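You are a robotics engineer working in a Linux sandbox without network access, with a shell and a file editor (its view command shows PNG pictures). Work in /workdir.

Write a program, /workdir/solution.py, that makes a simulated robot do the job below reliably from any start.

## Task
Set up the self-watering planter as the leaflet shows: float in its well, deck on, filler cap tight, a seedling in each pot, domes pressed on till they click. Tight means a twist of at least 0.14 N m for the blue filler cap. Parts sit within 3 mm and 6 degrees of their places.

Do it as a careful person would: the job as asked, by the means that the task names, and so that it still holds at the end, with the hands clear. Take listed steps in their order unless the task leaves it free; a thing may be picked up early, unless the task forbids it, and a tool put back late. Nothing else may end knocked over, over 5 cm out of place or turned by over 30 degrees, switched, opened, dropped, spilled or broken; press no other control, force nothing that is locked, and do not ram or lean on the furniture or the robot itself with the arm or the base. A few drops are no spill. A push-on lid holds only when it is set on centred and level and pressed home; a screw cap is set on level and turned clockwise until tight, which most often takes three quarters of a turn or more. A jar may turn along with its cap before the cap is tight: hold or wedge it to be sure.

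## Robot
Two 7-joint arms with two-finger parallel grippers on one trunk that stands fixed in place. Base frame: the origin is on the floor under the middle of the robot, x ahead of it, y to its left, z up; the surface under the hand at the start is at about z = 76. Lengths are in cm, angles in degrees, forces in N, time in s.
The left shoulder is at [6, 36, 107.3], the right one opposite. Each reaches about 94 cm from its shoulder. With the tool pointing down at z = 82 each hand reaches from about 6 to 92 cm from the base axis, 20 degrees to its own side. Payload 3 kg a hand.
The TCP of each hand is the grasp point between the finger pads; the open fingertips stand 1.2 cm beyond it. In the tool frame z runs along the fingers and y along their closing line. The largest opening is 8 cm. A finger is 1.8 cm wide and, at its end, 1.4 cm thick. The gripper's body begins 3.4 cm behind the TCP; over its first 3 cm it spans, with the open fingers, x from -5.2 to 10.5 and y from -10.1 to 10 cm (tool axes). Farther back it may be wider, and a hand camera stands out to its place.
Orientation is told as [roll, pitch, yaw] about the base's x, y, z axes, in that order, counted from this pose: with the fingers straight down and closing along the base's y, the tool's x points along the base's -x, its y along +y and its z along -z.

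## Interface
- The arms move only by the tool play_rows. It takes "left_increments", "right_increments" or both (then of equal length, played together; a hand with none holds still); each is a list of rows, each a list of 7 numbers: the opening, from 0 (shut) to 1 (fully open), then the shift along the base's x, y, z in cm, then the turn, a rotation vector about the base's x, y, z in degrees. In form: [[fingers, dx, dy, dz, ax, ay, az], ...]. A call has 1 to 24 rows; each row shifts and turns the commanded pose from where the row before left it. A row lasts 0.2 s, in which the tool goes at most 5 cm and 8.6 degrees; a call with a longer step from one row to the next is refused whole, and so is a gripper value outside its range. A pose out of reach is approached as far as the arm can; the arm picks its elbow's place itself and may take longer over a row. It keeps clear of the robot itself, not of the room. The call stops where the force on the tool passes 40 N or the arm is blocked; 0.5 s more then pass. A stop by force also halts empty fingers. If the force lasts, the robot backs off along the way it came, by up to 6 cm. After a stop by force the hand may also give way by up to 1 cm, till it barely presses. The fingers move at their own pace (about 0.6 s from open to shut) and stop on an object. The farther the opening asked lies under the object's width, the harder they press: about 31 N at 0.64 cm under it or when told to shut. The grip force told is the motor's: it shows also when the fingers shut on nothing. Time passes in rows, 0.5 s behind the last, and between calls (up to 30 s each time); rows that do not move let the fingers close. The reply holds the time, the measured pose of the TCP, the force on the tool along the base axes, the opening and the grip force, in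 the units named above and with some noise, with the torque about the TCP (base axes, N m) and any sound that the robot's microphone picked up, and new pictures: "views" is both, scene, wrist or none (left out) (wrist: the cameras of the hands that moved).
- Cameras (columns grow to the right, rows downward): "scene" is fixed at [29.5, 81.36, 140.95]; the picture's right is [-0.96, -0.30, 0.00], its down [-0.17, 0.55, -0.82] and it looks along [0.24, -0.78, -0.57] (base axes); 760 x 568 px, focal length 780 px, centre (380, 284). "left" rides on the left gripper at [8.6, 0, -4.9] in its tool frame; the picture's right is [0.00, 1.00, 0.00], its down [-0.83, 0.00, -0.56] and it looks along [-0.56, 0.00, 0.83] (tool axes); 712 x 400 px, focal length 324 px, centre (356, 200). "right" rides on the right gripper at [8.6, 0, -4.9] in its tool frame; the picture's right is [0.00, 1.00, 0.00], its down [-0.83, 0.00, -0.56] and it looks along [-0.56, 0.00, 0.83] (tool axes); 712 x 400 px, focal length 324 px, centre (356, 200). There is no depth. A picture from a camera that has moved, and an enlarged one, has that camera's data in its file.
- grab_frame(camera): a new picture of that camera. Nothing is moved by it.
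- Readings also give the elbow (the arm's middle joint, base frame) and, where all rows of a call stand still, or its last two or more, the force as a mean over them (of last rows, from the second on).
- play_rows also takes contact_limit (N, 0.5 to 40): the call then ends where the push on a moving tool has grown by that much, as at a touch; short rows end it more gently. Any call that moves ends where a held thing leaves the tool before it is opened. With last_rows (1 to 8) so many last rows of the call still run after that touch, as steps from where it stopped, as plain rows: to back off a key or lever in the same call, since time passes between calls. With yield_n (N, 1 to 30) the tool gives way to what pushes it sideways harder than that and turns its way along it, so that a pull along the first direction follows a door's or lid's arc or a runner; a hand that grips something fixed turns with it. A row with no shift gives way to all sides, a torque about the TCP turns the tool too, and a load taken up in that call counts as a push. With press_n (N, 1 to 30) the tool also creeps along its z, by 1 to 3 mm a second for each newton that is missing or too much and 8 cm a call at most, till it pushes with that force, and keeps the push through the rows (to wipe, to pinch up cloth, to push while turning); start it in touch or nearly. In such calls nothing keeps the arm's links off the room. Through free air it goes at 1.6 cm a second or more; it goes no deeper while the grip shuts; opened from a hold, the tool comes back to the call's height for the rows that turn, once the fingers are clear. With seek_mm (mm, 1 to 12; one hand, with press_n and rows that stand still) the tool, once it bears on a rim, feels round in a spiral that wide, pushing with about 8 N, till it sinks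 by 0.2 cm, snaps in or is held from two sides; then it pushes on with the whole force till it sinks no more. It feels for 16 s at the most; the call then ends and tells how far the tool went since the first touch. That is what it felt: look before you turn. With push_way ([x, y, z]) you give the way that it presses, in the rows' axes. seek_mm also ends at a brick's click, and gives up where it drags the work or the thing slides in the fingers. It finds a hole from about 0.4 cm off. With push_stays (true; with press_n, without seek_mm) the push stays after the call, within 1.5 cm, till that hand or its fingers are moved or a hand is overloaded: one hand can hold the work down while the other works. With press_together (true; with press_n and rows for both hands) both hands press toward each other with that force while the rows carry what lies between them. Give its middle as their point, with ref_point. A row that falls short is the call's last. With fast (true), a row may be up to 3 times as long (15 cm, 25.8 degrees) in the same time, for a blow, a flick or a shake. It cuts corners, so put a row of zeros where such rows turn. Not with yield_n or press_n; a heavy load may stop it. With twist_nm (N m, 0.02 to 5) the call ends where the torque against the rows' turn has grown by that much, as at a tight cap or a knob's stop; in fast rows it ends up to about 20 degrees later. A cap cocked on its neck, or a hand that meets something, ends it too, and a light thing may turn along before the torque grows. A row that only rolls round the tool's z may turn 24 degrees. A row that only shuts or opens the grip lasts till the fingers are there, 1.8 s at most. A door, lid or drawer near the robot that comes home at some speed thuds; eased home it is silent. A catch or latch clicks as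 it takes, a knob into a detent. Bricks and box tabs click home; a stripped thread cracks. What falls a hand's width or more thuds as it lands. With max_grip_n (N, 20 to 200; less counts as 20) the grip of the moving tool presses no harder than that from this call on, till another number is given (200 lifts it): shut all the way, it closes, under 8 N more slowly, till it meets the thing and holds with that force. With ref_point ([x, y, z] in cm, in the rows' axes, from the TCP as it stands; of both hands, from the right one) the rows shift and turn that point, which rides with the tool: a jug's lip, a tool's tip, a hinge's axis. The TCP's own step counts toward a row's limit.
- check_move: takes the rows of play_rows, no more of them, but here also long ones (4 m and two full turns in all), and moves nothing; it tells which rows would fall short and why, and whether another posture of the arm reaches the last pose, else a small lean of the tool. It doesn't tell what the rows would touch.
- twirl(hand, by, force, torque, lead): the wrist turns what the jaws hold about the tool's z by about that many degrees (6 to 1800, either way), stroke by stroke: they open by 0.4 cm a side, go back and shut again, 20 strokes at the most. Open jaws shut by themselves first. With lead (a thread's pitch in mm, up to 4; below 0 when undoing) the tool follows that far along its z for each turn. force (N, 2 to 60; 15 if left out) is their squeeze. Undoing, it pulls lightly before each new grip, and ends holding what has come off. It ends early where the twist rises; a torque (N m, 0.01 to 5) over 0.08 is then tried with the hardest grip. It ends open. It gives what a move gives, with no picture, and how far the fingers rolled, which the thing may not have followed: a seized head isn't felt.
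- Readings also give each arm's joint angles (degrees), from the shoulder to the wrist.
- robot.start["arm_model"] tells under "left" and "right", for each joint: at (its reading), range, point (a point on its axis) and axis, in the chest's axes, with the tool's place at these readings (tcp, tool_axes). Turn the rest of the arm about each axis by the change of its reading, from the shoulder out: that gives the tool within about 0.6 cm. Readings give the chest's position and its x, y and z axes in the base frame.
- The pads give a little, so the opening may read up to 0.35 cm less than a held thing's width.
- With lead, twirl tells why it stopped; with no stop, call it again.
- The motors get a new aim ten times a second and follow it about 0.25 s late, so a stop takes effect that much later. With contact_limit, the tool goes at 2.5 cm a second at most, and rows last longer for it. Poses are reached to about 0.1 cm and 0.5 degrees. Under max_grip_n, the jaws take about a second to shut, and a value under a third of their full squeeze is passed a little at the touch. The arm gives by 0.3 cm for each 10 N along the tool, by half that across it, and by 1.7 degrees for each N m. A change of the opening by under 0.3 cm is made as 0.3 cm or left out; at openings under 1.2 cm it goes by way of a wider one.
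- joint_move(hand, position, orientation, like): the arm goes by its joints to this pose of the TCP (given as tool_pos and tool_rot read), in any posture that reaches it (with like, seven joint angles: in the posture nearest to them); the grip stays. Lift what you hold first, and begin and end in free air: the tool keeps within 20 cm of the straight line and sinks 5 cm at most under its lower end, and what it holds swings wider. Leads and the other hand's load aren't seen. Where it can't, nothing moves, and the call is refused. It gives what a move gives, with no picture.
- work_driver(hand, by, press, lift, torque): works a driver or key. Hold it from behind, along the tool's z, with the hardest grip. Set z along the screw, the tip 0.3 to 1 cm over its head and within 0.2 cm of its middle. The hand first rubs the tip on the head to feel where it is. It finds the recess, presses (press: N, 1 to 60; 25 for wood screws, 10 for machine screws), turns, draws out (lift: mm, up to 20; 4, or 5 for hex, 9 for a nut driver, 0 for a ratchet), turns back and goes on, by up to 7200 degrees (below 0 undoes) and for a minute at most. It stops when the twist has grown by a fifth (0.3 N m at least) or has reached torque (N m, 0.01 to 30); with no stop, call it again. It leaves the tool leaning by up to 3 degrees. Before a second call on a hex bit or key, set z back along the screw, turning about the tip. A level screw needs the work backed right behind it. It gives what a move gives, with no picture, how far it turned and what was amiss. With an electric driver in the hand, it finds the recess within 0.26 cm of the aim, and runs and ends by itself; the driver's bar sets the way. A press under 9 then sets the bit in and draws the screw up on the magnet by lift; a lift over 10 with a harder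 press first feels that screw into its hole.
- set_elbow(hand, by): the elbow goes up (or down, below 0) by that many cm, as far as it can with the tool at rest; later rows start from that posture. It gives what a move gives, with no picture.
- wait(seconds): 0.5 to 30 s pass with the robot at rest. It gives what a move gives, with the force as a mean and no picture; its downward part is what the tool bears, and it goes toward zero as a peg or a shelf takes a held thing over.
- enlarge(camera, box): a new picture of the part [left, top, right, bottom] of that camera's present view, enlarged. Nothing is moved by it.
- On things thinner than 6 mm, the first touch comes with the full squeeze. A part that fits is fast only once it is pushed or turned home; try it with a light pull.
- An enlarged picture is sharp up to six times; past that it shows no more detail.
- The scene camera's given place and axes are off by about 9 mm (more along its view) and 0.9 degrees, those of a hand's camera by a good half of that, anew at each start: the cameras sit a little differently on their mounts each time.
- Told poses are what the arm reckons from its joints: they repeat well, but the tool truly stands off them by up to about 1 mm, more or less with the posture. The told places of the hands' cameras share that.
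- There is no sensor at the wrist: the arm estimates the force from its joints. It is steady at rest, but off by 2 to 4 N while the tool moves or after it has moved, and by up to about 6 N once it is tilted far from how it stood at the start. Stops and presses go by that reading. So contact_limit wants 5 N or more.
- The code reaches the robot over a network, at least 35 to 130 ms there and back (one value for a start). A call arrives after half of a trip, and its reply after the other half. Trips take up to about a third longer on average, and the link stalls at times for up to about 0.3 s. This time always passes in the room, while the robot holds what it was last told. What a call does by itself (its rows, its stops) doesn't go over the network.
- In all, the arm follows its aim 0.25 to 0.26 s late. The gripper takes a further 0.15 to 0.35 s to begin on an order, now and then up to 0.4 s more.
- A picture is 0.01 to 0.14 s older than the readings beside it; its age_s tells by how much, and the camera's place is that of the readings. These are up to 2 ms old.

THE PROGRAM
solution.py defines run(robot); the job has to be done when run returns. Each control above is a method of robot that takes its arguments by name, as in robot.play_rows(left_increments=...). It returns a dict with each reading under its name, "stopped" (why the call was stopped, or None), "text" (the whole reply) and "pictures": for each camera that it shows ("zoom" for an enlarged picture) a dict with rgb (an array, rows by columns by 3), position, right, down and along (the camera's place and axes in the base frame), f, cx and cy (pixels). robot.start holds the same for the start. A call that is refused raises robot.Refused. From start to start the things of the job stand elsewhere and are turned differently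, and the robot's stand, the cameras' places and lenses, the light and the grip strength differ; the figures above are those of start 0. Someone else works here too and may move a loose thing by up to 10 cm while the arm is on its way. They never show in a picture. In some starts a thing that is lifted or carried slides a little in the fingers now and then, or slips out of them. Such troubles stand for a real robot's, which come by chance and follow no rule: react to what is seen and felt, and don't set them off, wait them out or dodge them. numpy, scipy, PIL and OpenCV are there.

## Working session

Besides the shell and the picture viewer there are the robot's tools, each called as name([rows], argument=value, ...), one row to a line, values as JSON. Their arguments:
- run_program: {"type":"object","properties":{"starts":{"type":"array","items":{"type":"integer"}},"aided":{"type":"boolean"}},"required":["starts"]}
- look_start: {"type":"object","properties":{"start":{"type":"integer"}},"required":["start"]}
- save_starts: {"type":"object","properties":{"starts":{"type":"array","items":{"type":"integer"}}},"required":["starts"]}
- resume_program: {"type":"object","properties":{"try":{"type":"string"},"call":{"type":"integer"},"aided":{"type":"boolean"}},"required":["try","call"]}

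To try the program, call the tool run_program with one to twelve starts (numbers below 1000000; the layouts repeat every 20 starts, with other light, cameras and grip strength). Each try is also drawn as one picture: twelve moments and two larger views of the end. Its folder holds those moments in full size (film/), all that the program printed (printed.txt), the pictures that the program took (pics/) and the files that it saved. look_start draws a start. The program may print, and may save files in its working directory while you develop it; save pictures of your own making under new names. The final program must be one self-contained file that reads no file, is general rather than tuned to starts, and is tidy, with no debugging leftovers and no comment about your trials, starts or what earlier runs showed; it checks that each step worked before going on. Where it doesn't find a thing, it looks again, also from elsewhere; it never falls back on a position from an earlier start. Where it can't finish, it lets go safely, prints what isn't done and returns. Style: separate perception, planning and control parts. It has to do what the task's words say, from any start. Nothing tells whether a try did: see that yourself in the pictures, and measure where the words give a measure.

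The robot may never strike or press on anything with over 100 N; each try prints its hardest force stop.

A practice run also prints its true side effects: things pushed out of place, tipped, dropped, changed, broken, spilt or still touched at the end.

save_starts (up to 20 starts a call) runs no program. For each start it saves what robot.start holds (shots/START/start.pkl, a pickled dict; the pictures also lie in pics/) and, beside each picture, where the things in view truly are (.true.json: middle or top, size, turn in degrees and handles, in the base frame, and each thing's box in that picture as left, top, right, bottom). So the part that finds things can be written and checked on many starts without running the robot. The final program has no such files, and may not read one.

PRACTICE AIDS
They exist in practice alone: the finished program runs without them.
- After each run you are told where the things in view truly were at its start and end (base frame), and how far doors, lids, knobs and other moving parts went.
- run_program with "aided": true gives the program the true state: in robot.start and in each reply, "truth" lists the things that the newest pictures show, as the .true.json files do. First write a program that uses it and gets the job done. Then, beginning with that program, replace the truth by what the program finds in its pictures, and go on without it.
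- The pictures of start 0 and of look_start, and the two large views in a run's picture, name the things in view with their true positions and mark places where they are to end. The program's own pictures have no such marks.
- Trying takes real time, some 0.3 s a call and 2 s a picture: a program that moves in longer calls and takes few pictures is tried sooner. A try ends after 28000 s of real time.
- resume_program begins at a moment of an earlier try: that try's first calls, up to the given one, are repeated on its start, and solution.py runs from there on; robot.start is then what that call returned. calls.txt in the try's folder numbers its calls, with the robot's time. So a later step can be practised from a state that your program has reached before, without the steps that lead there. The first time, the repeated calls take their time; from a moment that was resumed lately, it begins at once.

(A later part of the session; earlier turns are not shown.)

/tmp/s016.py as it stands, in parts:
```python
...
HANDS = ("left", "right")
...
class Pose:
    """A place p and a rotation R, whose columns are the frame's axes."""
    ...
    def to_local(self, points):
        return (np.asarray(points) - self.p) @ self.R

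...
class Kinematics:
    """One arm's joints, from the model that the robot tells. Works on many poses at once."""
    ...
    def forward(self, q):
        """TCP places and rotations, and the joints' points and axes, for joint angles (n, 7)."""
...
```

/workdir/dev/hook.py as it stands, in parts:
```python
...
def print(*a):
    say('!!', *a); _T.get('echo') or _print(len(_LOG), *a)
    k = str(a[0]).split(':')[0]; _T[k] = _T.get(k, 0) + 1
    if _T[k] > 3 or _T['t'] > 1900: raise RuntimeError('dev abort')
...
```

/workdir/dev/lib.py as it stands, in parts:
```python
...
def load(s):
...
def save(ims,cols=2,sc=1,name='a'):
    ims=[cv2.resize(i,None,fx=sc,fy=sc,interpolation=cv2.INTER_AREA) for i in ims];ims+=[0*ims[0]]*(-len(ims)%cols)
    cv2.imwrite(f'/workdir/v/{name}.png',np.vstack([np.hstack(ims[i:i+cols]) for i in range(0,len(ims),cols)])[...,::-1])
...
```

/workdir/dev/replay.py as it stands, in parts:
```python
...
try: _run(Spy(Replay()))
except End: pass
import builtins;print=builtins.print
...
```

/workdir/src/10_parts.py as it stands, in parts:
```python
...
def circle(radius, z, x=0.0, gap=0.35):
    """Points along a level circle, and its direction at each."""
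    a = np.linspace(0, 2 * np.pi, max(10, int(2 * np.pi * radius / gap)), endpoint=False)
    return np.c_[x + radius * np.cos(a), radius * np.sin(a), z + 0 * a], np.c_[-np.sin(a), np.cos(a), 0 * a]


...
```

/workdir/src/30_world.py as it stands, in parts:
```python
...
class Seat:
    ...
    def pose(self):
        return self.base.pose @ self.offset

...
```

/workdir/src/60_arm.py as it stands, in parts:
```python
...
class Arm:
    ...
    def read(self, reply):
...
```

View /workdir/runs/019_start2/film.png

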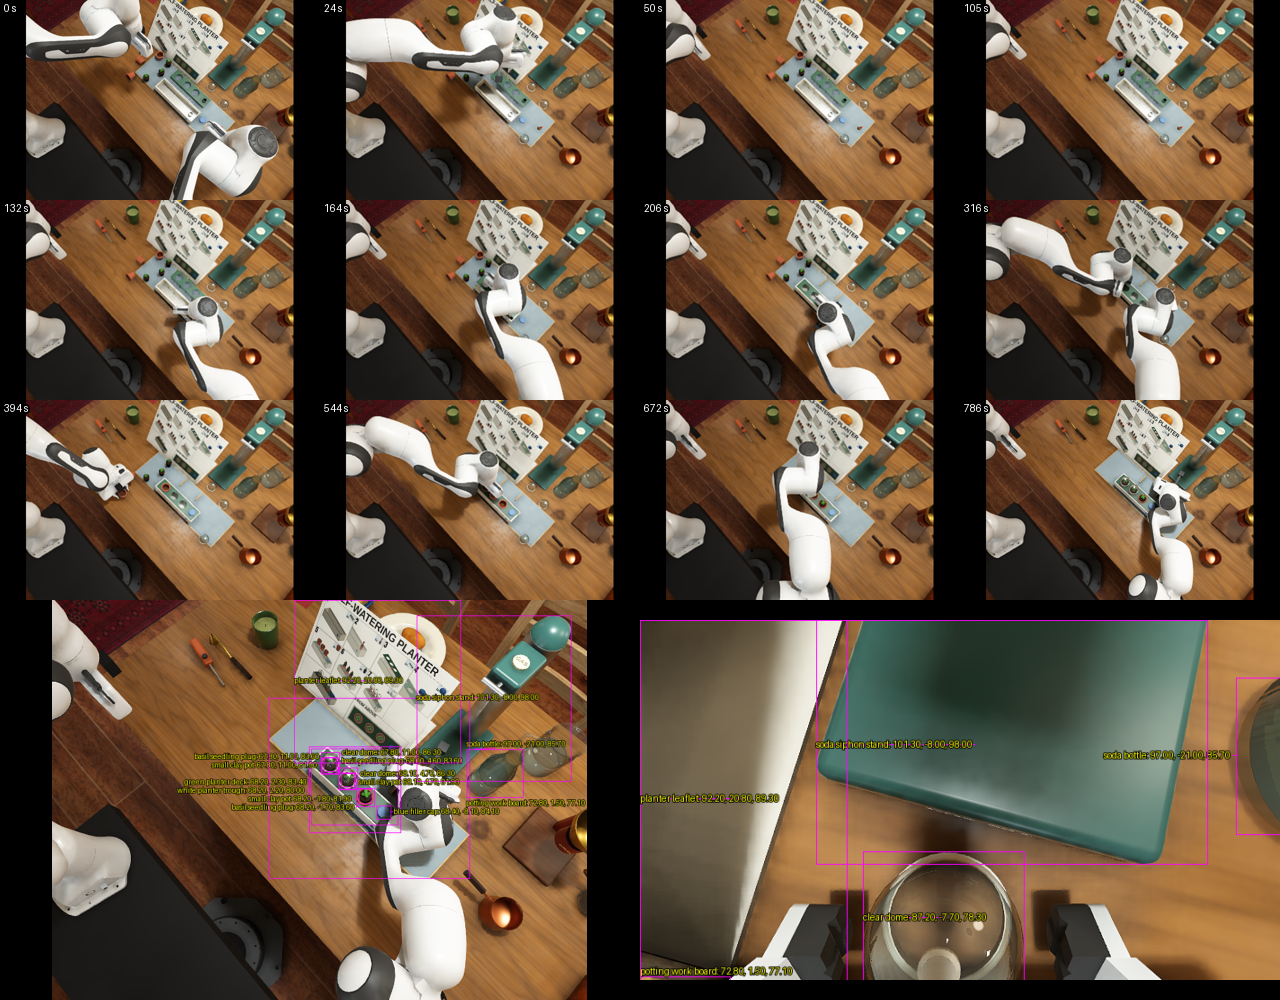

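```bash
cd /workdir && cat dev/lib.py | head -60; python - <<'E'
import pickle,numpy as np,cv2
s,log=pickle.load(open('runs/019_start2/log.pkl','rb'))
print(s['arm_model']); p=s['pictures']['scene'];print({k:v for k,v in p.items() if k!='rgb'})
for i in (465,474,484,494): print(log[i][2]['right_joint angles'],log[i][2]['right_elbow'],log[i][2]['text'][-400:])
print(cv2.imread('runs/019_start2/film/11_786s.png').shape)
E
```

```text
import glob,pickle,time,sys,os
os.environ['OMP_NUM_THREADS']='1';os.environ['OPENBLAS_NUM_THREADS']='1'
for _f in sorted(glob.glob('/workdir/src/[0-9]*.py')): exec(compile(open(_f).read(),_f,'exec'))
np.set_printoptions(precision=2,suppress=True,linewidth=170);cv2.setNumThreads(1)
KIND={'white planter trough':TROUGH,'cork float':FLOAT,'green planter deck':DECK,'small clay pot':POT,'basil seedling plug':PLUG,'clear dome':DOME,'blue filler cap':CAP,'planter leaflet':LEAFLET}
def load(s):
    L=pickle.load(open(sorted(glob.glob(f'/workdir/runs/01[234]_start{s}/log.pkl'))[-1],'rb'))
    cams={h:Camera() for h in HANDS};V=[];T={}
    for l in L:
        v=View(cams[l['cam']],l['pic'],Pose(*l['tool']),l['opening']);v.tag=l['tag'];v.hand=l['cam'];v.aim=l['aim'];V.append(v)
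        for t in l['truth']:
            if t['name'] in KIND and not any(k[0]==t['name'] and norm(np.subtract(k[1],t['centre']))<1 for k in T): T[t['name'],tuple(t['centre'])]=t
    th=[]
    for t in T.values():
        sh=KIND[t['name']];R=turn(t['yaw']*EZ);a=Thing(sh,Pose(np.array(t['centre'])-R@sh.middle,R));a.tilt=t['tilt'];a.centre=np.array(t['centre']);th.append(a)
    d=[t for t in th if t.shape is DECK][0]
    b=Thing(BOARD,Pose([d.pose.p[0]-5.8,d.pose.p[1],76],turn(-90*EZ)));b.tilt=0;b.centre=b.middle;th.append(b)
    return cams,V,th
def draw(v,things,others=None,check=True):
    im=v.rgb.copy()
    for t in things:
        P,px,n=v.outline(t,things if others is None else others)
        if not len(P): continue
        near=max(.06*v.scale(t.middle),.8);o,f=v.edges_near(px,n,2*near);ok=f&(abs(o)<near)
        for p,k in zip(px,ok): cv2.circle(im,(int(p[0]*16),int(p[1]*16)),14,(0,255,255) if k else (255,0,255),-1,cv2.LINE_AA,4)
    return im
def save(ims,cols=2,sc=1,name='a'):
    ims=[cv2.resize(i,None,fx=sc,fy=sc,interpolation=cv2.INTER_AREA) for i in ims];ims+=[0*ims[0]]*(-len(ims)%cols)
    cv2.imwrite(f'/workdir/v/{name}.png',np.vstack([np.hstack(ims[i:i+cols]) for i in range(0,len(ims),cols)])[...,::-1])
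def of(th,sh): return [t for t in th if t.shape is sh]
{'left': {'at': [7.38, 3.73, 3.94, 110.42, -0.26, 65.88, 11.44], 'range': [[-164.0, 164.0], [-99.0, 99.0], [-164.0, 164.0], [6.0, 174.0], [-164.0, 164.0], [-33.0, 179.0], [-209.0, 119.0]], 'point': [[6.0, 36.0, 0.0], [6.0, 36.0, 0.0], [8.04, 35.74, 31.53], [16.11, 34.12, 31.0], [53.78, 26.55, 22.81], [53.78, 26.55, 22.81], [62.39, 24.81, 12.11]], 'axis': [[0.0, 0.0, -1.0], [0.1284, 0.9917, 0.0], [-0.0646, 0.0084, -0.9979], [0.196, 0.9806, -0.0045], [-0.8944, 0.1806, 0.4091], [0.1979, 0.9802, -0.0003], [0.0006, 0.0001, 1.0]], 'slides': [False, False, False, False, False, False, False], 'tcp': [62.39, 24.81, 2.11], 'tool_axes': [[-1.0, -0.0004, 0.0006], [-0.0004, 1.0, -0.0001], [-0.0006, -0.0001, -1.0]]}, 'right': {'at': [5.4, -1.74, 3.63, 122.61, 0.22, 59.27, 8.88], 'range': [[-164.0, 164.0], [-99.0, 99.0], [-164.0, 164.0], [6.0, 174.0], [-164.0, 164.0], [-33.0, 179.0], [-209.0, 119.0]], 'point': [[6.0, -36.0, 0.0], [6.0, -36.0, 0.0], [5.04, -36.09, 31.59], [13.19, -34.8, 31.84], [49.92, -28.98, 19.21], [49.92, -28.98, 19.21], [58.59, -27.61, 8.49]], 'axis': [[0.0, 0.0, 1.0], [-0.0942, 0.9956, 0.0], [-0.0302, -0.0029, 0.9995], [-0.157, 0.9876, -0.0019], [0.8478, 0.1337, -0.5131], [-0.155, 0.9879, 0.0013], [-0.0026, 0.001, -1.0]], 'slides': [False, False, False, False, False, False, False], 'tcp': [58.56, -27.6, -1.51], 'tool_axes': [[-1.0, -0.0007, 0.0026], [-0.0007, 1.0, 0.001], [-0.0026, 0.001, -1.0]]}}
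{'position': array([ 39.9 , -12.82, 174.63]), 'right': array([ 0.7158, -0.6983,  0.    ]), 'down': array([-0.6715, -0.6882, -0.2747]), 'along': array([ 0.1919,  0.1966, -0.9615]), 'f': 519.0, 'cx': 380.0, 'cy': 284.0, 'age_s': 0.038}
[-3.0, 75.9, 34.0, 58.8, -75.9, 19.8, -133.3] [38.5, -33.11, 108.31]  turn about the tool's z of: [320.0, -70.0]
the right forearm leant on something, up to 42 N
chest position: [-0.01, -0.01, 107.29]
chest axes: [[1.0, 0.0001, 0.0001], [-0.0001, 1.0, 0.0], [-0.0001, 0.0, 1.0]]
hardest press of base, trunk or arm so far: 40 N
stops so far: 1
stopped in row 8 (right hand): the arm was blocked (forearm on something outside); the commanded pose is now the measured one
[-1.8, 77.5, 33.2, 56.1, -73.6, 19.9, -135.1] [38.5, -32.48, 107.39] : 0.0
right_joint angles: [-1.8, 77.5, 33.2, 56.1, -73.6, 19.9, -135.1]
right_elbow: [38.5, -32.48, 107.39]
right joints allow a turn about the tool's z of: [320.0, -70.0]
the right forearm leant on something, up to 37 N
chest position: [-0.1, -0.02, 107.3]
chest axes: [[1.0, 0.0, 0.0011], [0.0, 1.0, 0.0002], [-0.0011, -0.0002, 1.0]]
hardest press of base, trunk or arm so far: 40 N
stops so far: 1
[-1.8, 77.8, 33.0, 56.2, -74.3, 19.6, -134.8] [38.49, -32.51, 107.21]  0.1
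right_joint angles: [-1.8, 77.8, 33.0, 56.2, -74.3, 19.6, -134.8]
right_elbow: [38.49, -32.51, 107.21]
right joints allow a turn about the tool's z of: [320.0, -70.0]
the right forearm leant on something, up to 31 N
chest position: [-0.06, 0.0, 107.29]
chest axes: [[1.0, 0.0, 0.0008], [0.0, 1.0, 0.0002], [-0.0008, -0.0002, 1.0]]
hardest press of base, trunk or arm so far: 40 N
stops so far: 1
[-2.0, 77.7, 33.3, 56.8, -74.1, 19.5, -134.9] [38.5, -32.6, 107.31] : 0.0
right_joint angles: [-2.0, 77.7, 33.3, 56.8, -74.1, 19.5, -134.9]
right_elbow: [38.5, -32.6, 107.31]
right joints allow a turn about the tool's z of: [320.0, -70.0]
the right forearm leant on something, up to 21 N
chest position: [-0.05, -0.01, 107.3]
chest axes: [[1.0, 0.0, 0.0006], [0.0, 1.0, 0.0002], [-0.0006, -0.0002, 1.0]]
hardest press of base, trunk or arm so far: 40 N
stops so far: 1
(400, 640, 3)
```

```bash
cd /workdir && cat > dev/t22.py <<'E'
exec(open('/workdir/dev/lib.py').read())
ims=[]
for S in (2,5,9,12):
    st=pickle.load(open(f'/workdir/shots/{S}/start.pkl','rb'));p=st['pictures']['scene'];im=np.ascontiguousarray(p['rgb']).copy()
    E=Pose(p['position'],np.c_[p['right'],p['down'],p['along']])
    for h in HANDS:
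        k=Kinematics(h,st);_,_,P,A=k.forward(np.array([st[h+'_joint angles']]));P,A=P[0],A[0]
        back=A[4]*np.sign(A[4]@(P[3]-P[5]));side=A[5]
        for b,s,r,c in [(0,0,5,(0,255,0)),(26,0,5.5,(0,255,0)),(0,8,3,(255,0,0)),(13,8.5,3,(255,0,0)),(0,-8,3,(0,0,255)),(13,-8.5,3,(0,0,255))]:
            q=E.to_local(P[5]+b*back+s*side);u=p['f']*q[:2]/q[2]+[p['cx'],p['cy']]
            cv2.circle(im,tuple(int(a) for a in u),int(p['f']*r/q[2]),c,1,cv2.LINE_AA)
    ims.append(im)
save(ims,2,.9)
E
python dev/t22.py
```

```text
(no output)
```

View /workdir/v/a.png

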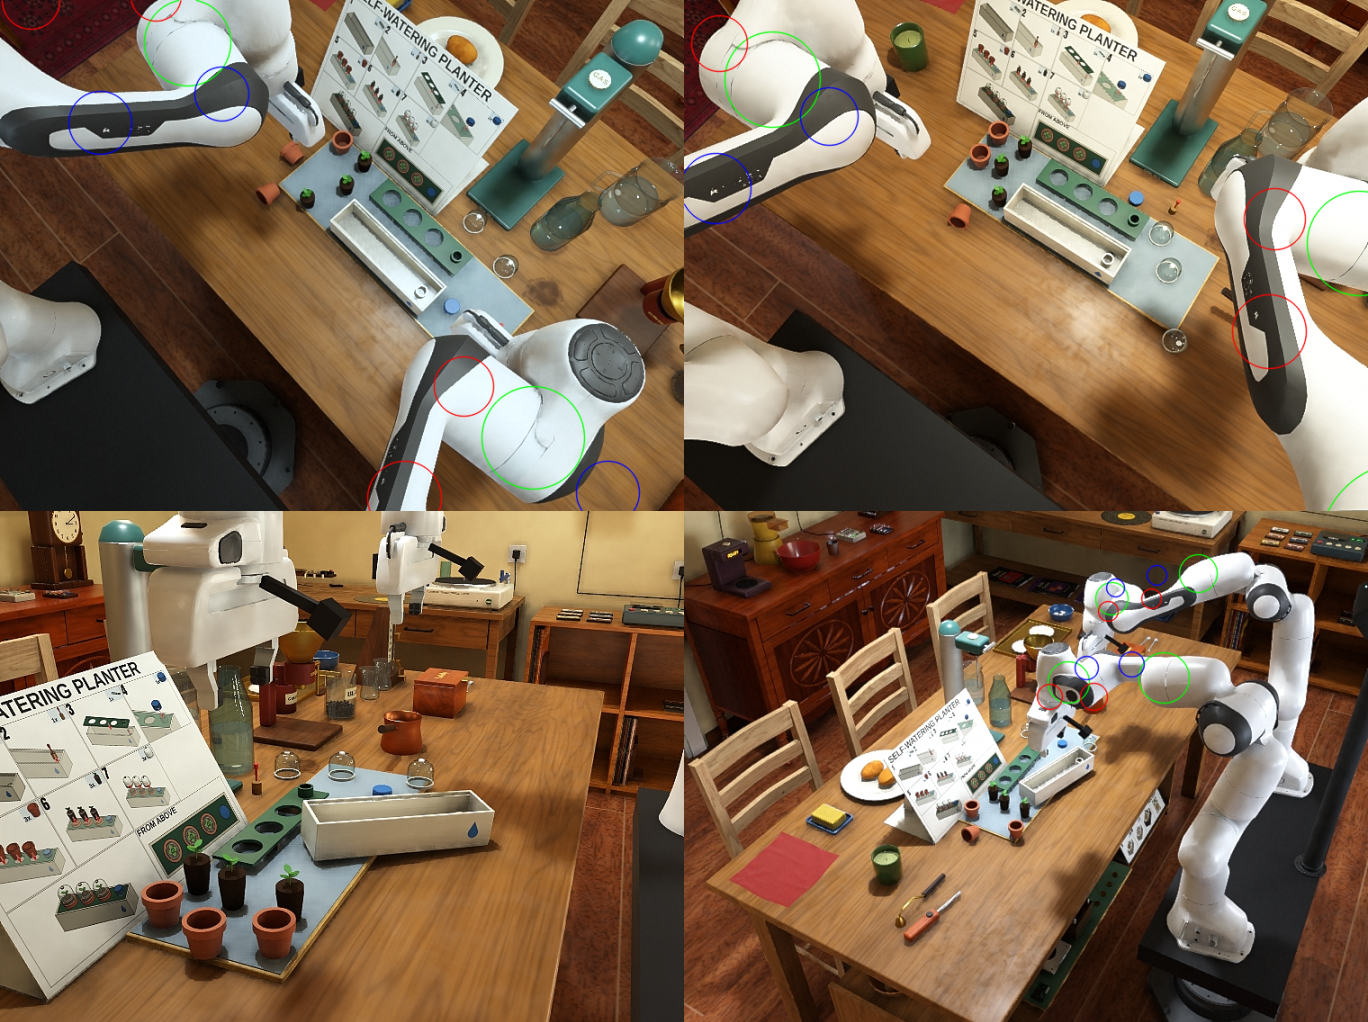

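```bash
cd /workdir; python dev/replay.py 019_start4 own quiet 103 116 && cp v/a.png v/b.png; grep -n "" runs/019_start14/trace.txt | awk -F'[ :]+' '($3>=395 && $3<=410)||($3>=461&&$3<=470)||($3>=500&&$3<=520)||($3>=544&&$3<=555)' | cut -c1-330
```

```text
132:  668 395   refit seedling 1 s0.60 m0.61 n9 [51.28 16.53 78.94] t75  err[-0.02  0.03  0.24] tilt 75.1/84
133:  668 395 take right seedling cost 22.1 [49.8 15.7 79.7] y38 l[ -3. -20.] -> [50.3 -1.9 80.2] tilt 75>0
134:  679 402   refit seedling 1 s0.61 m0.61 n2 [51.49 16.6  78.68] t80  err[ 0.19  0.1  -0.02] tilt 79.5/84
135:  684 405   refit seedling 1 s0.67 m0.67 n2 [51.56 16.63 78.63] t82  err[ 0.26  0.13 -0.07] tilt 82.3/84
136:  684 405   refit seedling 2 s0.78 m0.79 n2 [51.31 16.48 78.66] t83  err[ 0.01 -0.02 -0.04] tilt 83.4/84
137:  684 405 !! To put seedling 3 in: the seedling lies otherwise than planned for.
138:  684 405 take left seedling cost 6.6 [50.8 16.2 79. ] y32 l[-9. 14.] -> [43.9 25.1 77.3] tilt 83>84
153:  772 461   planter ['0.77', '0.77']  err[-0.06  0.1  -0.04] tilt 0.2/0 yaw0.1
154:  772 461   seen_in seedling True [(0.56, 0.54, [0.02, 0.0, 0.0], 0.1), (0.58, 0.57, [-0.06, -0.3, 0.06], 3.8)]
155:  772 461 == press dome 1 on
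156:  772 461 take right dome cost 3.7 [ 46.6 -25.9  79.7] y30 l[0. 0.] -> [ 51.3 -14.6  84. ] tilt 0>0
157:  779 465   refit dome 1 s0.63 m0.76 n9 [ 46.62 -25.92  79.41] t0  err[ 0.02 -0.02  0.01] tilt 0.0/0
158:  784 468   refit dome 1 s0.58 m0.54 n9 [ 45.94 -25.23  79.06] t131  err[-0.66  0.67 -0.34] tilt 130.5/0
159:  784 468 !! To press dome 1 on: the dome lies otherwise than planned for.
160:  784 468 take right dome cost 10.2 [ 56.4 -31.   79.7] y105 l[-29.  -8.] -> [ 51.3 -14.6  84. ] tilt 0>0
171:  839 502    play_rows {'press_n': 20} heard: snap [51.3, -14.53, 89.83] [-3.5, -1.6, 18.3]
172:  841 504 == press dome 2 on
173:  841 504 take right dome cost 27.2 [ 71.6 -34.8  78.2] y60 l[ 9. -5.] -> [50.8 -8.3 84. ] tilt 0>0
174:  847 506    play_rows {} stopped in row 22 (right hand): the force on the tool passed its limit at 40 N (the readings are from after the stop); the commanded pose is now the measured one [70.9, -36.07, 92.07] [-1.2, 0.3, -1.0]
175:  847 506 !! To press dome 2 on: the right arm did not get where it should: stopped in row 22 (right hand): the force on the tool passed its limit at 40 N (the readings are from after the stop); the commanded pose is now the measured one.
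176:  847 506 take right dome cost 27.9 [ 71.6 -34.8  77.6] y-105 l[10. -3.] -> [50.8 -8.3 84. ] tilt 0>0
177:  857 511   refit dome 1 s0.77 m0.76 n2 [ 71.6  -34.79  78.3 ] t0  err[ 0.    0.01 -0.  ] tilt 0.0/0
178:  861 514   refit dome 1 s0.76 m0.81 n2 [ 71.61 -34.81  78.31] t0  err[ 0.01 -0.01  0.01] tilt 0.0/0
179:  861 514   refit dome 2 s0.81 m0.82 n2 [ 71.61 -34.8   78.3 ] t0  err[0.01 0.   0.  ] tilt 0.0/0
188:  912 544 == press dome 3 on
189:  912 544 take right dome cost 29.8 [ 45.7 -25.4  79.6] y84 l[-26. -20.] -> [ 56.1 -30.7  79.4] tilt 131>89
190:  916 548   refit dome 1 s0.77 m0.76 n4 [ 46.62 -25.96  79.38] t0  err[-0.08 -0.06 -0.02] tilt 0.0/0
191:  916 548 !! To press dome 3 on: the dome lies otherwise than planned for.
192:  916 548 take right dome cost 5.1 [ 46.6 -26.   79.7] y30 l[ 0. -0.] -> [50.2 -1.9 83.9] tilt 0>0
193:  921 552   refit dome 1 s0.62 m0.59 n9 [ 46.73 -26.42  79.66] t12  err[ 0.03 -0.52  0.26] tilt 12.4/0
194:  927 555   refit dome 1 s0.69 m0.69 n2 [ 46.66 -26.13  79.63] t5  err[-0.04 -0.23  0.23] tilt 4.9/0
195:  927 555   refit dome 2 s0.68 m0.81 n2 [ 46.65 -25.93  79.42] t0  err[-0.05 -0.03  0.02] tilt 0.3/0Traceback (most recent call last):
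  File "sol", line 1983, in attempt
  File "sol", line 2032, in fit
  File "sol", line 2023, in take_for
Trouble: no float can be grasped

During handling of the above exception, another exception occurred:

Traceback (most recent call last):
  File "/workdir/dev/replay.py", line 33, in <module>
    try: _run(Spy(Replay()))
         ~~~~^^^^^^^^^^^^^^^
  File "sol", line 2086, in run
  File "sol", line 1969, in run
  File "sol", line 2133, in new
  File "sol", line 1986, in attempt
  File "sol", line 2102, in print
RuntimeError: dev abort
```

View /workdir/v/b.png

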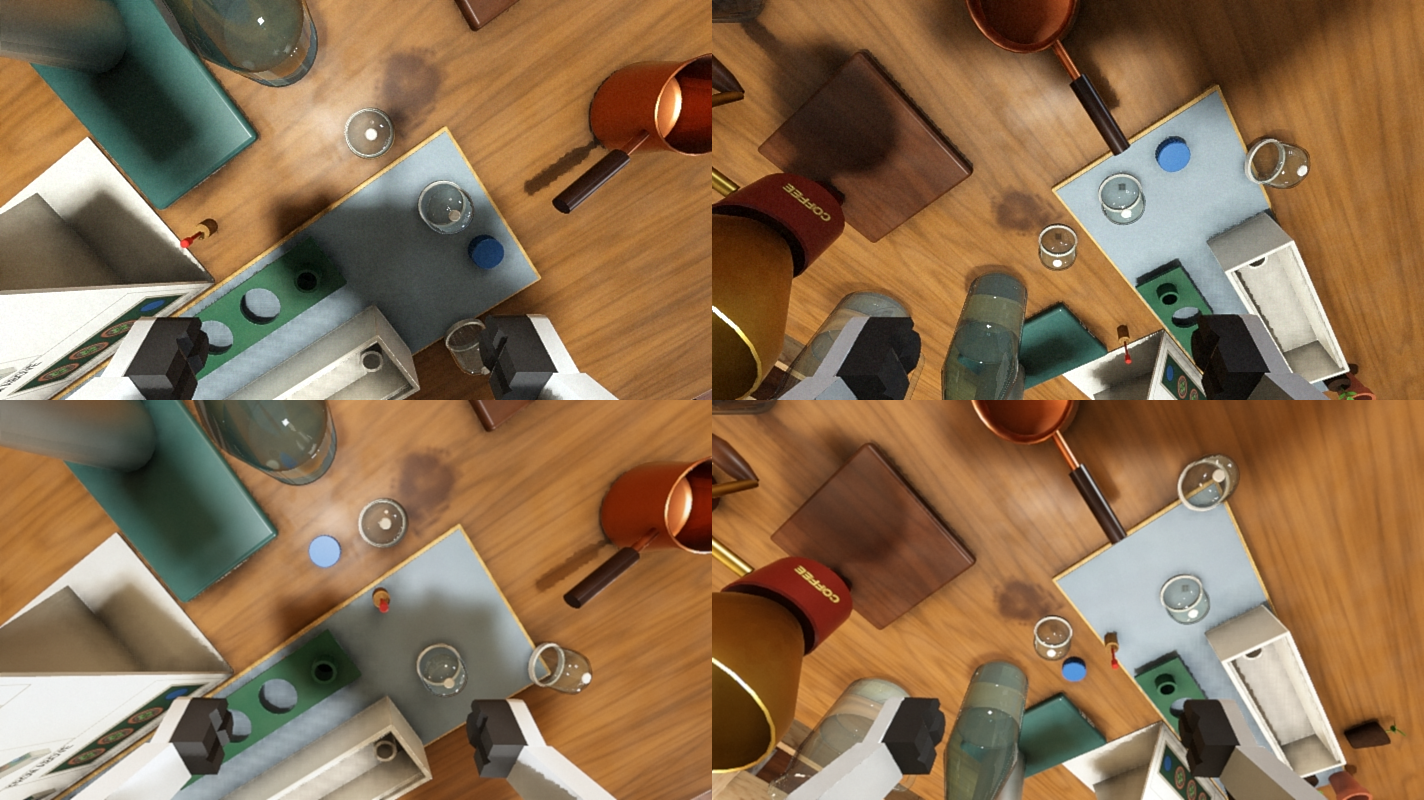

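```bash
cd /workdir && sed -i 's/^except End: pass/except (End,RuntimeError): pass/' dev/replay.py && python dev/replay.py 019_start4 own quiet 103 116 && cp v/a.png v/b.png; python dev/replay.py 019_start14 own quiet 465 468 552 555 && cp v/a.png v/c.png
```

```text
(no output)
```

View /workdir/v/b.png

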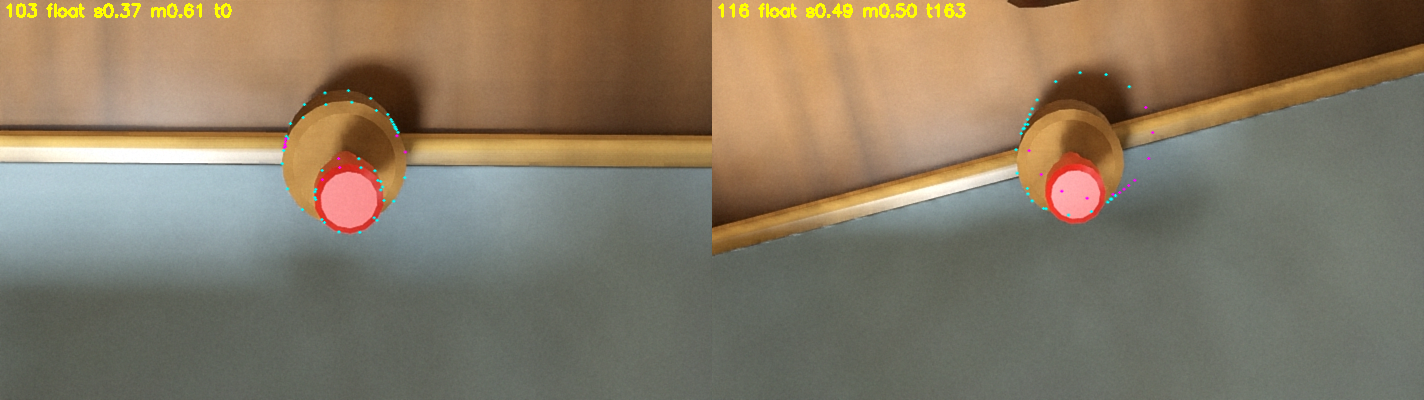

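View /workdir/v/c.png

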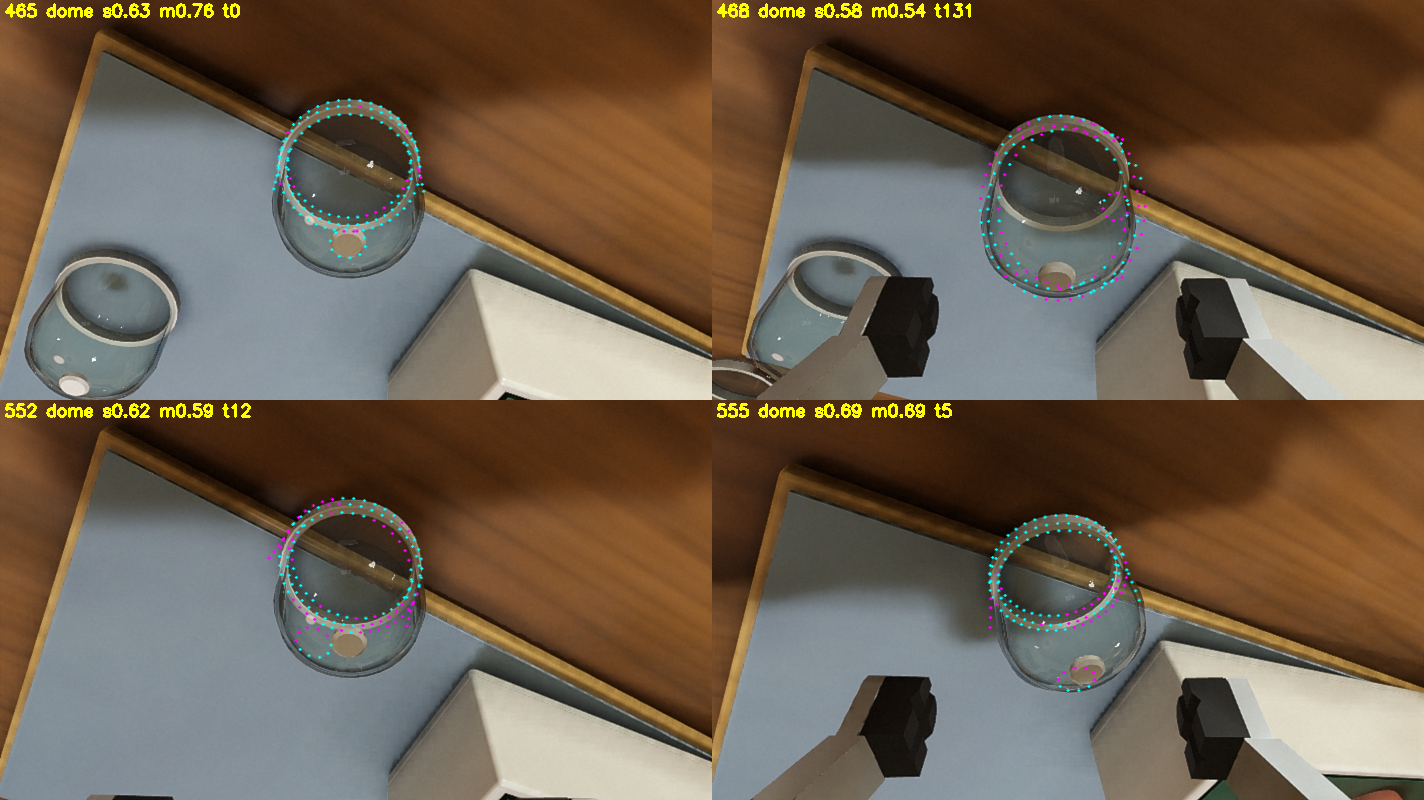

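```bash
cd /workdir && cat > dev/t23.py <<'E'
import sys
exec(open('/workdir/dev/replay.py').read())
for k,c in FITS.items():
    print(k[:2],k[3],[(round(t.score,2),round(t.match,2),round(t.pose.tilt)) for t,_,_ in c])
E
python dev/t23.py 019_start14 own quiet 465 468 548 552 555; python dev/t23.py 019_start4 own quiet 103 116; awk '($2>=122 && $2<=170)||($2>=200&&$2<=227)' runs/019_start17/trace.txt | cut -c1-300
```

```text
(465, 'dome') 1 [(0.62, 0.75, 0), (0.62, 0.75, 0), (0.5, 0.61, 2), (0.63, 0.76, 0), (0.58, 0.55, 128), (0.57, 0.59, 142), (0.61, 0.59, 129), (0.55, 0.53, 16), (0.47, 0.59, 143)]
(468, 'dome') 1 [(0.42, 0.77, 0), (0.42, 0.77, 0), (0.32, 0.57, 2), (0.42, 0.77, 0), (0.58, 0.54, 131), (0.53, 0.52, 125), (0.51, 0.48, 143), (0.56, 0.54, 130), (0.5, 0.48, 110)]
(548, 'dome') 1 [(0.46, 0.44, 129), (0.57, 0.54, 133), (0.77, 0.76, 0), (0.76, 0.74, 0)]
(552, 'dome') 1 [(0.44, 0.77, 0), (0.44, 0.77, 0), (0.4, 0.69, 1), (0.43, 0.76, 0), (0.59, 0.56, 128), (0.56, 0.58, 142), (0.58, 0.58, 133), (0.62, 0.59, 12), (0.51, 0.55, 146)]
(555, 'dome') 1 [(0.69, 0.69, 5), (0.63, 0.63, 7)]
(555, 'dome') 2 [(0.68, 0.81, 0), (0.67, 0.81, 0)]
(103, 'float') 1 [(0.37, 0.61, 0), (0.37, 0.61, 0), (0.36, 0.58, 0), (0.37, 0.6, 0), (0.35, 0.34, 166), (0.27, 0.35, 164), (0.29, 0.32, 147), (0.22, 0.26, 136), (0.3, 0.42, 14)]
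(116, 'float') 1 [(0.35, 0.57, 0), (0.35, 0.57, 0), (0.35, 0.58, 2), (0.31, 0.48, 0), (0.49, 0.5, 163), (0.41, 0.43, 165), (0.26, 0.33, 150), (0.24, 0.25, 85), (0.24, 0.28, 146)]
  176 122   planter ['0.83', '0.83']  err[-0.02  0.08  0.  ] tilt 0.2/0 yaw0.0
  176 122   seen_in deck True [(0.8, 0.83, [-0.0, 0.03, -0.02], 0.2), (0.8, 0.83, [-0.01, 0.05, -0.04], 0.3)]
  176 122 == screw the filler cap tight
  176 122 take right filler cap cost 8.3 [ 59.4 -26.4  78.7] y15 l[-3. 10.] -> [ 51.3 -10.3  83.9] tilt 0>0
  180 126   refit filler cap 1 s0.75 m0.72 n2 [ 59.31 -26.42  77.74] t0  err[ 0.01  0.08 -0.06] tilt 0.0/0
  184 129   refit filler cap 1 s0.76 m0.73 n2 [ 59.28 -26.42  77.76] t0  err[-0.02  0.08 -0.04] tilt 0.0/0
  184 129   refit filler cap 2 s0.84 m0.81 n2 [ 59.29 -26.42  77.75] t0  err[-0.01  0.08 -0.05] tilt 0.0/0
  197 139   held filler cap m0.66 slid [ 0.25  0.01 -0.02] [  0.   -37.73   0.  ]  err[-0.23  0.03 -0.06] tilt 37.7/0
  197 140   planter ['0.85', '0.84']  err[0.   0.05 0.01] tilt 0.2/0 yaw0.0
  197 140   base deck ['0.75'] [51.31  0.03 83.47]  err[-0.09  0.03  0.07] tilt 0.2/0 yaw0.0
  200 143   held filler cap m0.56 slid [-0.01  0.01 -0.01] [0. 0. 0.]  err[-0.21  0.06  0.13] tilt 0.3/37
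  200 144   planter ['0.69', '0.69']  err[0.03 0.06 0.01] tilt 0.2/0 yaw-0.4
  200 144   base deck ['0.39'] [51.33  0.05 83.47]  err[-0.07  0.05  0.07] tilt 0.2/0 yaw-0.4
  205 148    play_rows {'contact_limit': 6.0} stopped in row 5 (right hand): the force on the tool changed by as much as was asked [52.07, -10.41, 86.22] [1.2, 2.2, 1.6]
  214 150    play_rows {'press_n': 8, 'seek_mm': 3, 'push_way': [1.189022331619379e-05, 0.0029583365137927893, -0.9999956240422806]} the right tool went since the first touch: [-0.03, -0.21, -0.09] / stopped in row 6 (right hand): it sank and bears again, or is held from two sides; the commanded pos
  215 151   lowered left 0.88 off [ 0.04 -0.17  0.88] F [ 0.4  1.5 -0.2] op 3.17 dq 4
  218 155   held filler cap m0.55 slid [ 0.09 -0.01  0.15] [-0.   -0.01 -0.  ]  err[-0.12  0.1  -0.36] tilt 0.1/34
  218 156   planter ['0.69', '0.69']  err[-0.03  0.03  0.01] tilt 0.2/0 yaw-0.1
  218 156   base deck ['0.38'] [51.37 -0.18 83.47]  err[-0.03  0.12  0.07] tilt 0.2/0 yaw-0.1
  224 160    play_rows {'contact_limit': 6.0} stopped in row 5 (right hand): the force on the tool changed by as much as was asked [52.37, -10.59, 86.2] [1.3, 2.5, -0.2]
  233 162    play_rows {'press_n': 8, 'seek_mm': 3, 'push_way': [5.622870678392634e-05, 0.002947553295575008, -0.9999956543745238]} the right tool went since the first touch: [0.27, 0.09, -1.34] / stopped in row 6 (right hand): it sank and bears again, or is held from two sides; the commanded pose i
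  234 163   lowered left -0.38 off [ 0.36  0.12 -0.38] F [ 2.7  2.  -0.4] op 3.17 dq 3
  238 166   planter ['0.87', '0.87']  err[-0.06  0.09  0.01] tilt 0.2/0 yaw0.2
  238 166   seen_in filler cap False [(0.29, 0.22, [0.08, 0.03, -0.6], 0.0), (0.74, 0.7, [-0.07, 0.53, 0.22], 5.6)]
  238 166 !! To screw the filler cap tight: the filler cap does not sit as it should.
  244 168    play_rows {} the right wrist leant on something, up to 8 N [53.06, -19.4, 100.51] [2.1, 1.7, 0.9]
  244 168 !! To screw the filler cap tight: the right arm brushed against something.
  296 200   unwound right [ -8. -39. -11. 153.  -8.  66. -14.]
  305 206    play_rows {'contact_limit': 6.0} stopped in row 10 (left hand): the force on the tool changed by as much as was asked [51.34, 12.07, 84.13] [-0.6, 1.8, 0.8]
  310 211   refit filler cap 1 s0.56 m0.50 n2 [ 51.42 -10.53  84.35] t0  err[-0.58  0.07 -0.25] tilt 0.1/36
  315 214   refit filler cap 1 s0.50 m0.44 n2 [ 51.38 -10.55  84.18] t0  err[-0.62  0.05 -0.42] tilt 0.1/36
  315 214   refit filler cap 2 s0.54 m0.47 n2 [ 51.49 -10.56  84.13] t0  err[-0.51  0.04 -0.47] tilt 0.1/36
  351 220    twirl {'hand': 'right', 'by': 360, 'force': 25, 'torque': 0.25, 'lead': 3} fingers rolled: 360.0 / strokes: 3 [51.37, -10.54, 85.18] [0.7, 2.5, -1.3]
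  382 221    twirl {'hand': 'right', 'by': 360, 'force': 25, 'torque': 0.25, 'lead': 3} fingers rolled: 360.0 / strokes: 4 [51.63, -10.54, 85.29] [0.6, 1.6, 0.5]
  434 222    twirl {'hand': 'right', 'by': 360, 'force': 25, 'torque': 0.25, 'lead': 3} fingers rolled: 308.0 / strokes: 5 / stopped: the grip shut on nothing [51.16, -11.02, 87.32] [1.3, 1.5, 0.5]
  436 223    twirl {'hand': 'right', 'by': 360, 'force': 25, 'torque': 0.25, 'lead': 3} fingers rolled: 0.0 / strokes: 0 / stopped: the jaws are shut, and hold nothing [51.16, -11.02, 87.32] [1.3, 1.5, 0.5]
  438 224    twirl {'hand': 'right', 'by': 360, 'force': 25, 'torque': 0.25, 'lead': 3} fingers rolled: 0.0 / strokes: 0 / stopped: the jaws are shut, and hold nothing [51.16, -11.02, 87.32] [1.4, 1.6, 0.6]
  442 227   planter ['0.80', '0.81']  err[-0.01  0.03  0.01] tilt 0.1/0 yaw0.1
  442 227   seen_in filler cap False [(0.3, 0.23, [-0.07, -0.05, -0.3], 0.1), (0.58, 0.52, [-0.37, 0.06, -0.26], 15.8)]
  442 227 !! To screw the filler cap tight: the filler cap does not sit as it should.
```

```bash
cd /workdir && python dev/t23.py 019_start17 own quiet 139 143 155 166 && python dev/replay.py 019_start17 own quiet 139 143 155 166
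```

```text
(139, 'filler cap') 1 [(0.54, 0.48, 0), (0.53, 0.47, 0), (0.61, 0.55, 5), (0.7, 0.66, 38)]
(143, 'filler cap') 1 [(0.62, 0.56, 0), (0.61, 0.55, 0), (0.64, 0.58, 0), (0.62, 0.56, 7)]
(155, 'filler cap') 1 [(0.61, 0.55, 0), (0.65, 0.59, 0), (0.61, 0.55, 0), (0.59, 0.53, 0)]
(166, 'planter') 1 [(0.87, 0.87, 0), (0.87, 0.87, 0)]
(166, 'filler cap') 1 [(0.24, 0.17, 0), (0.21, 0.15, 0), (0.29, 0.22, 0), (0.74, 0.7, 6), (0.71, 0.67, 6), (0.73, 0.69, 6)]
```

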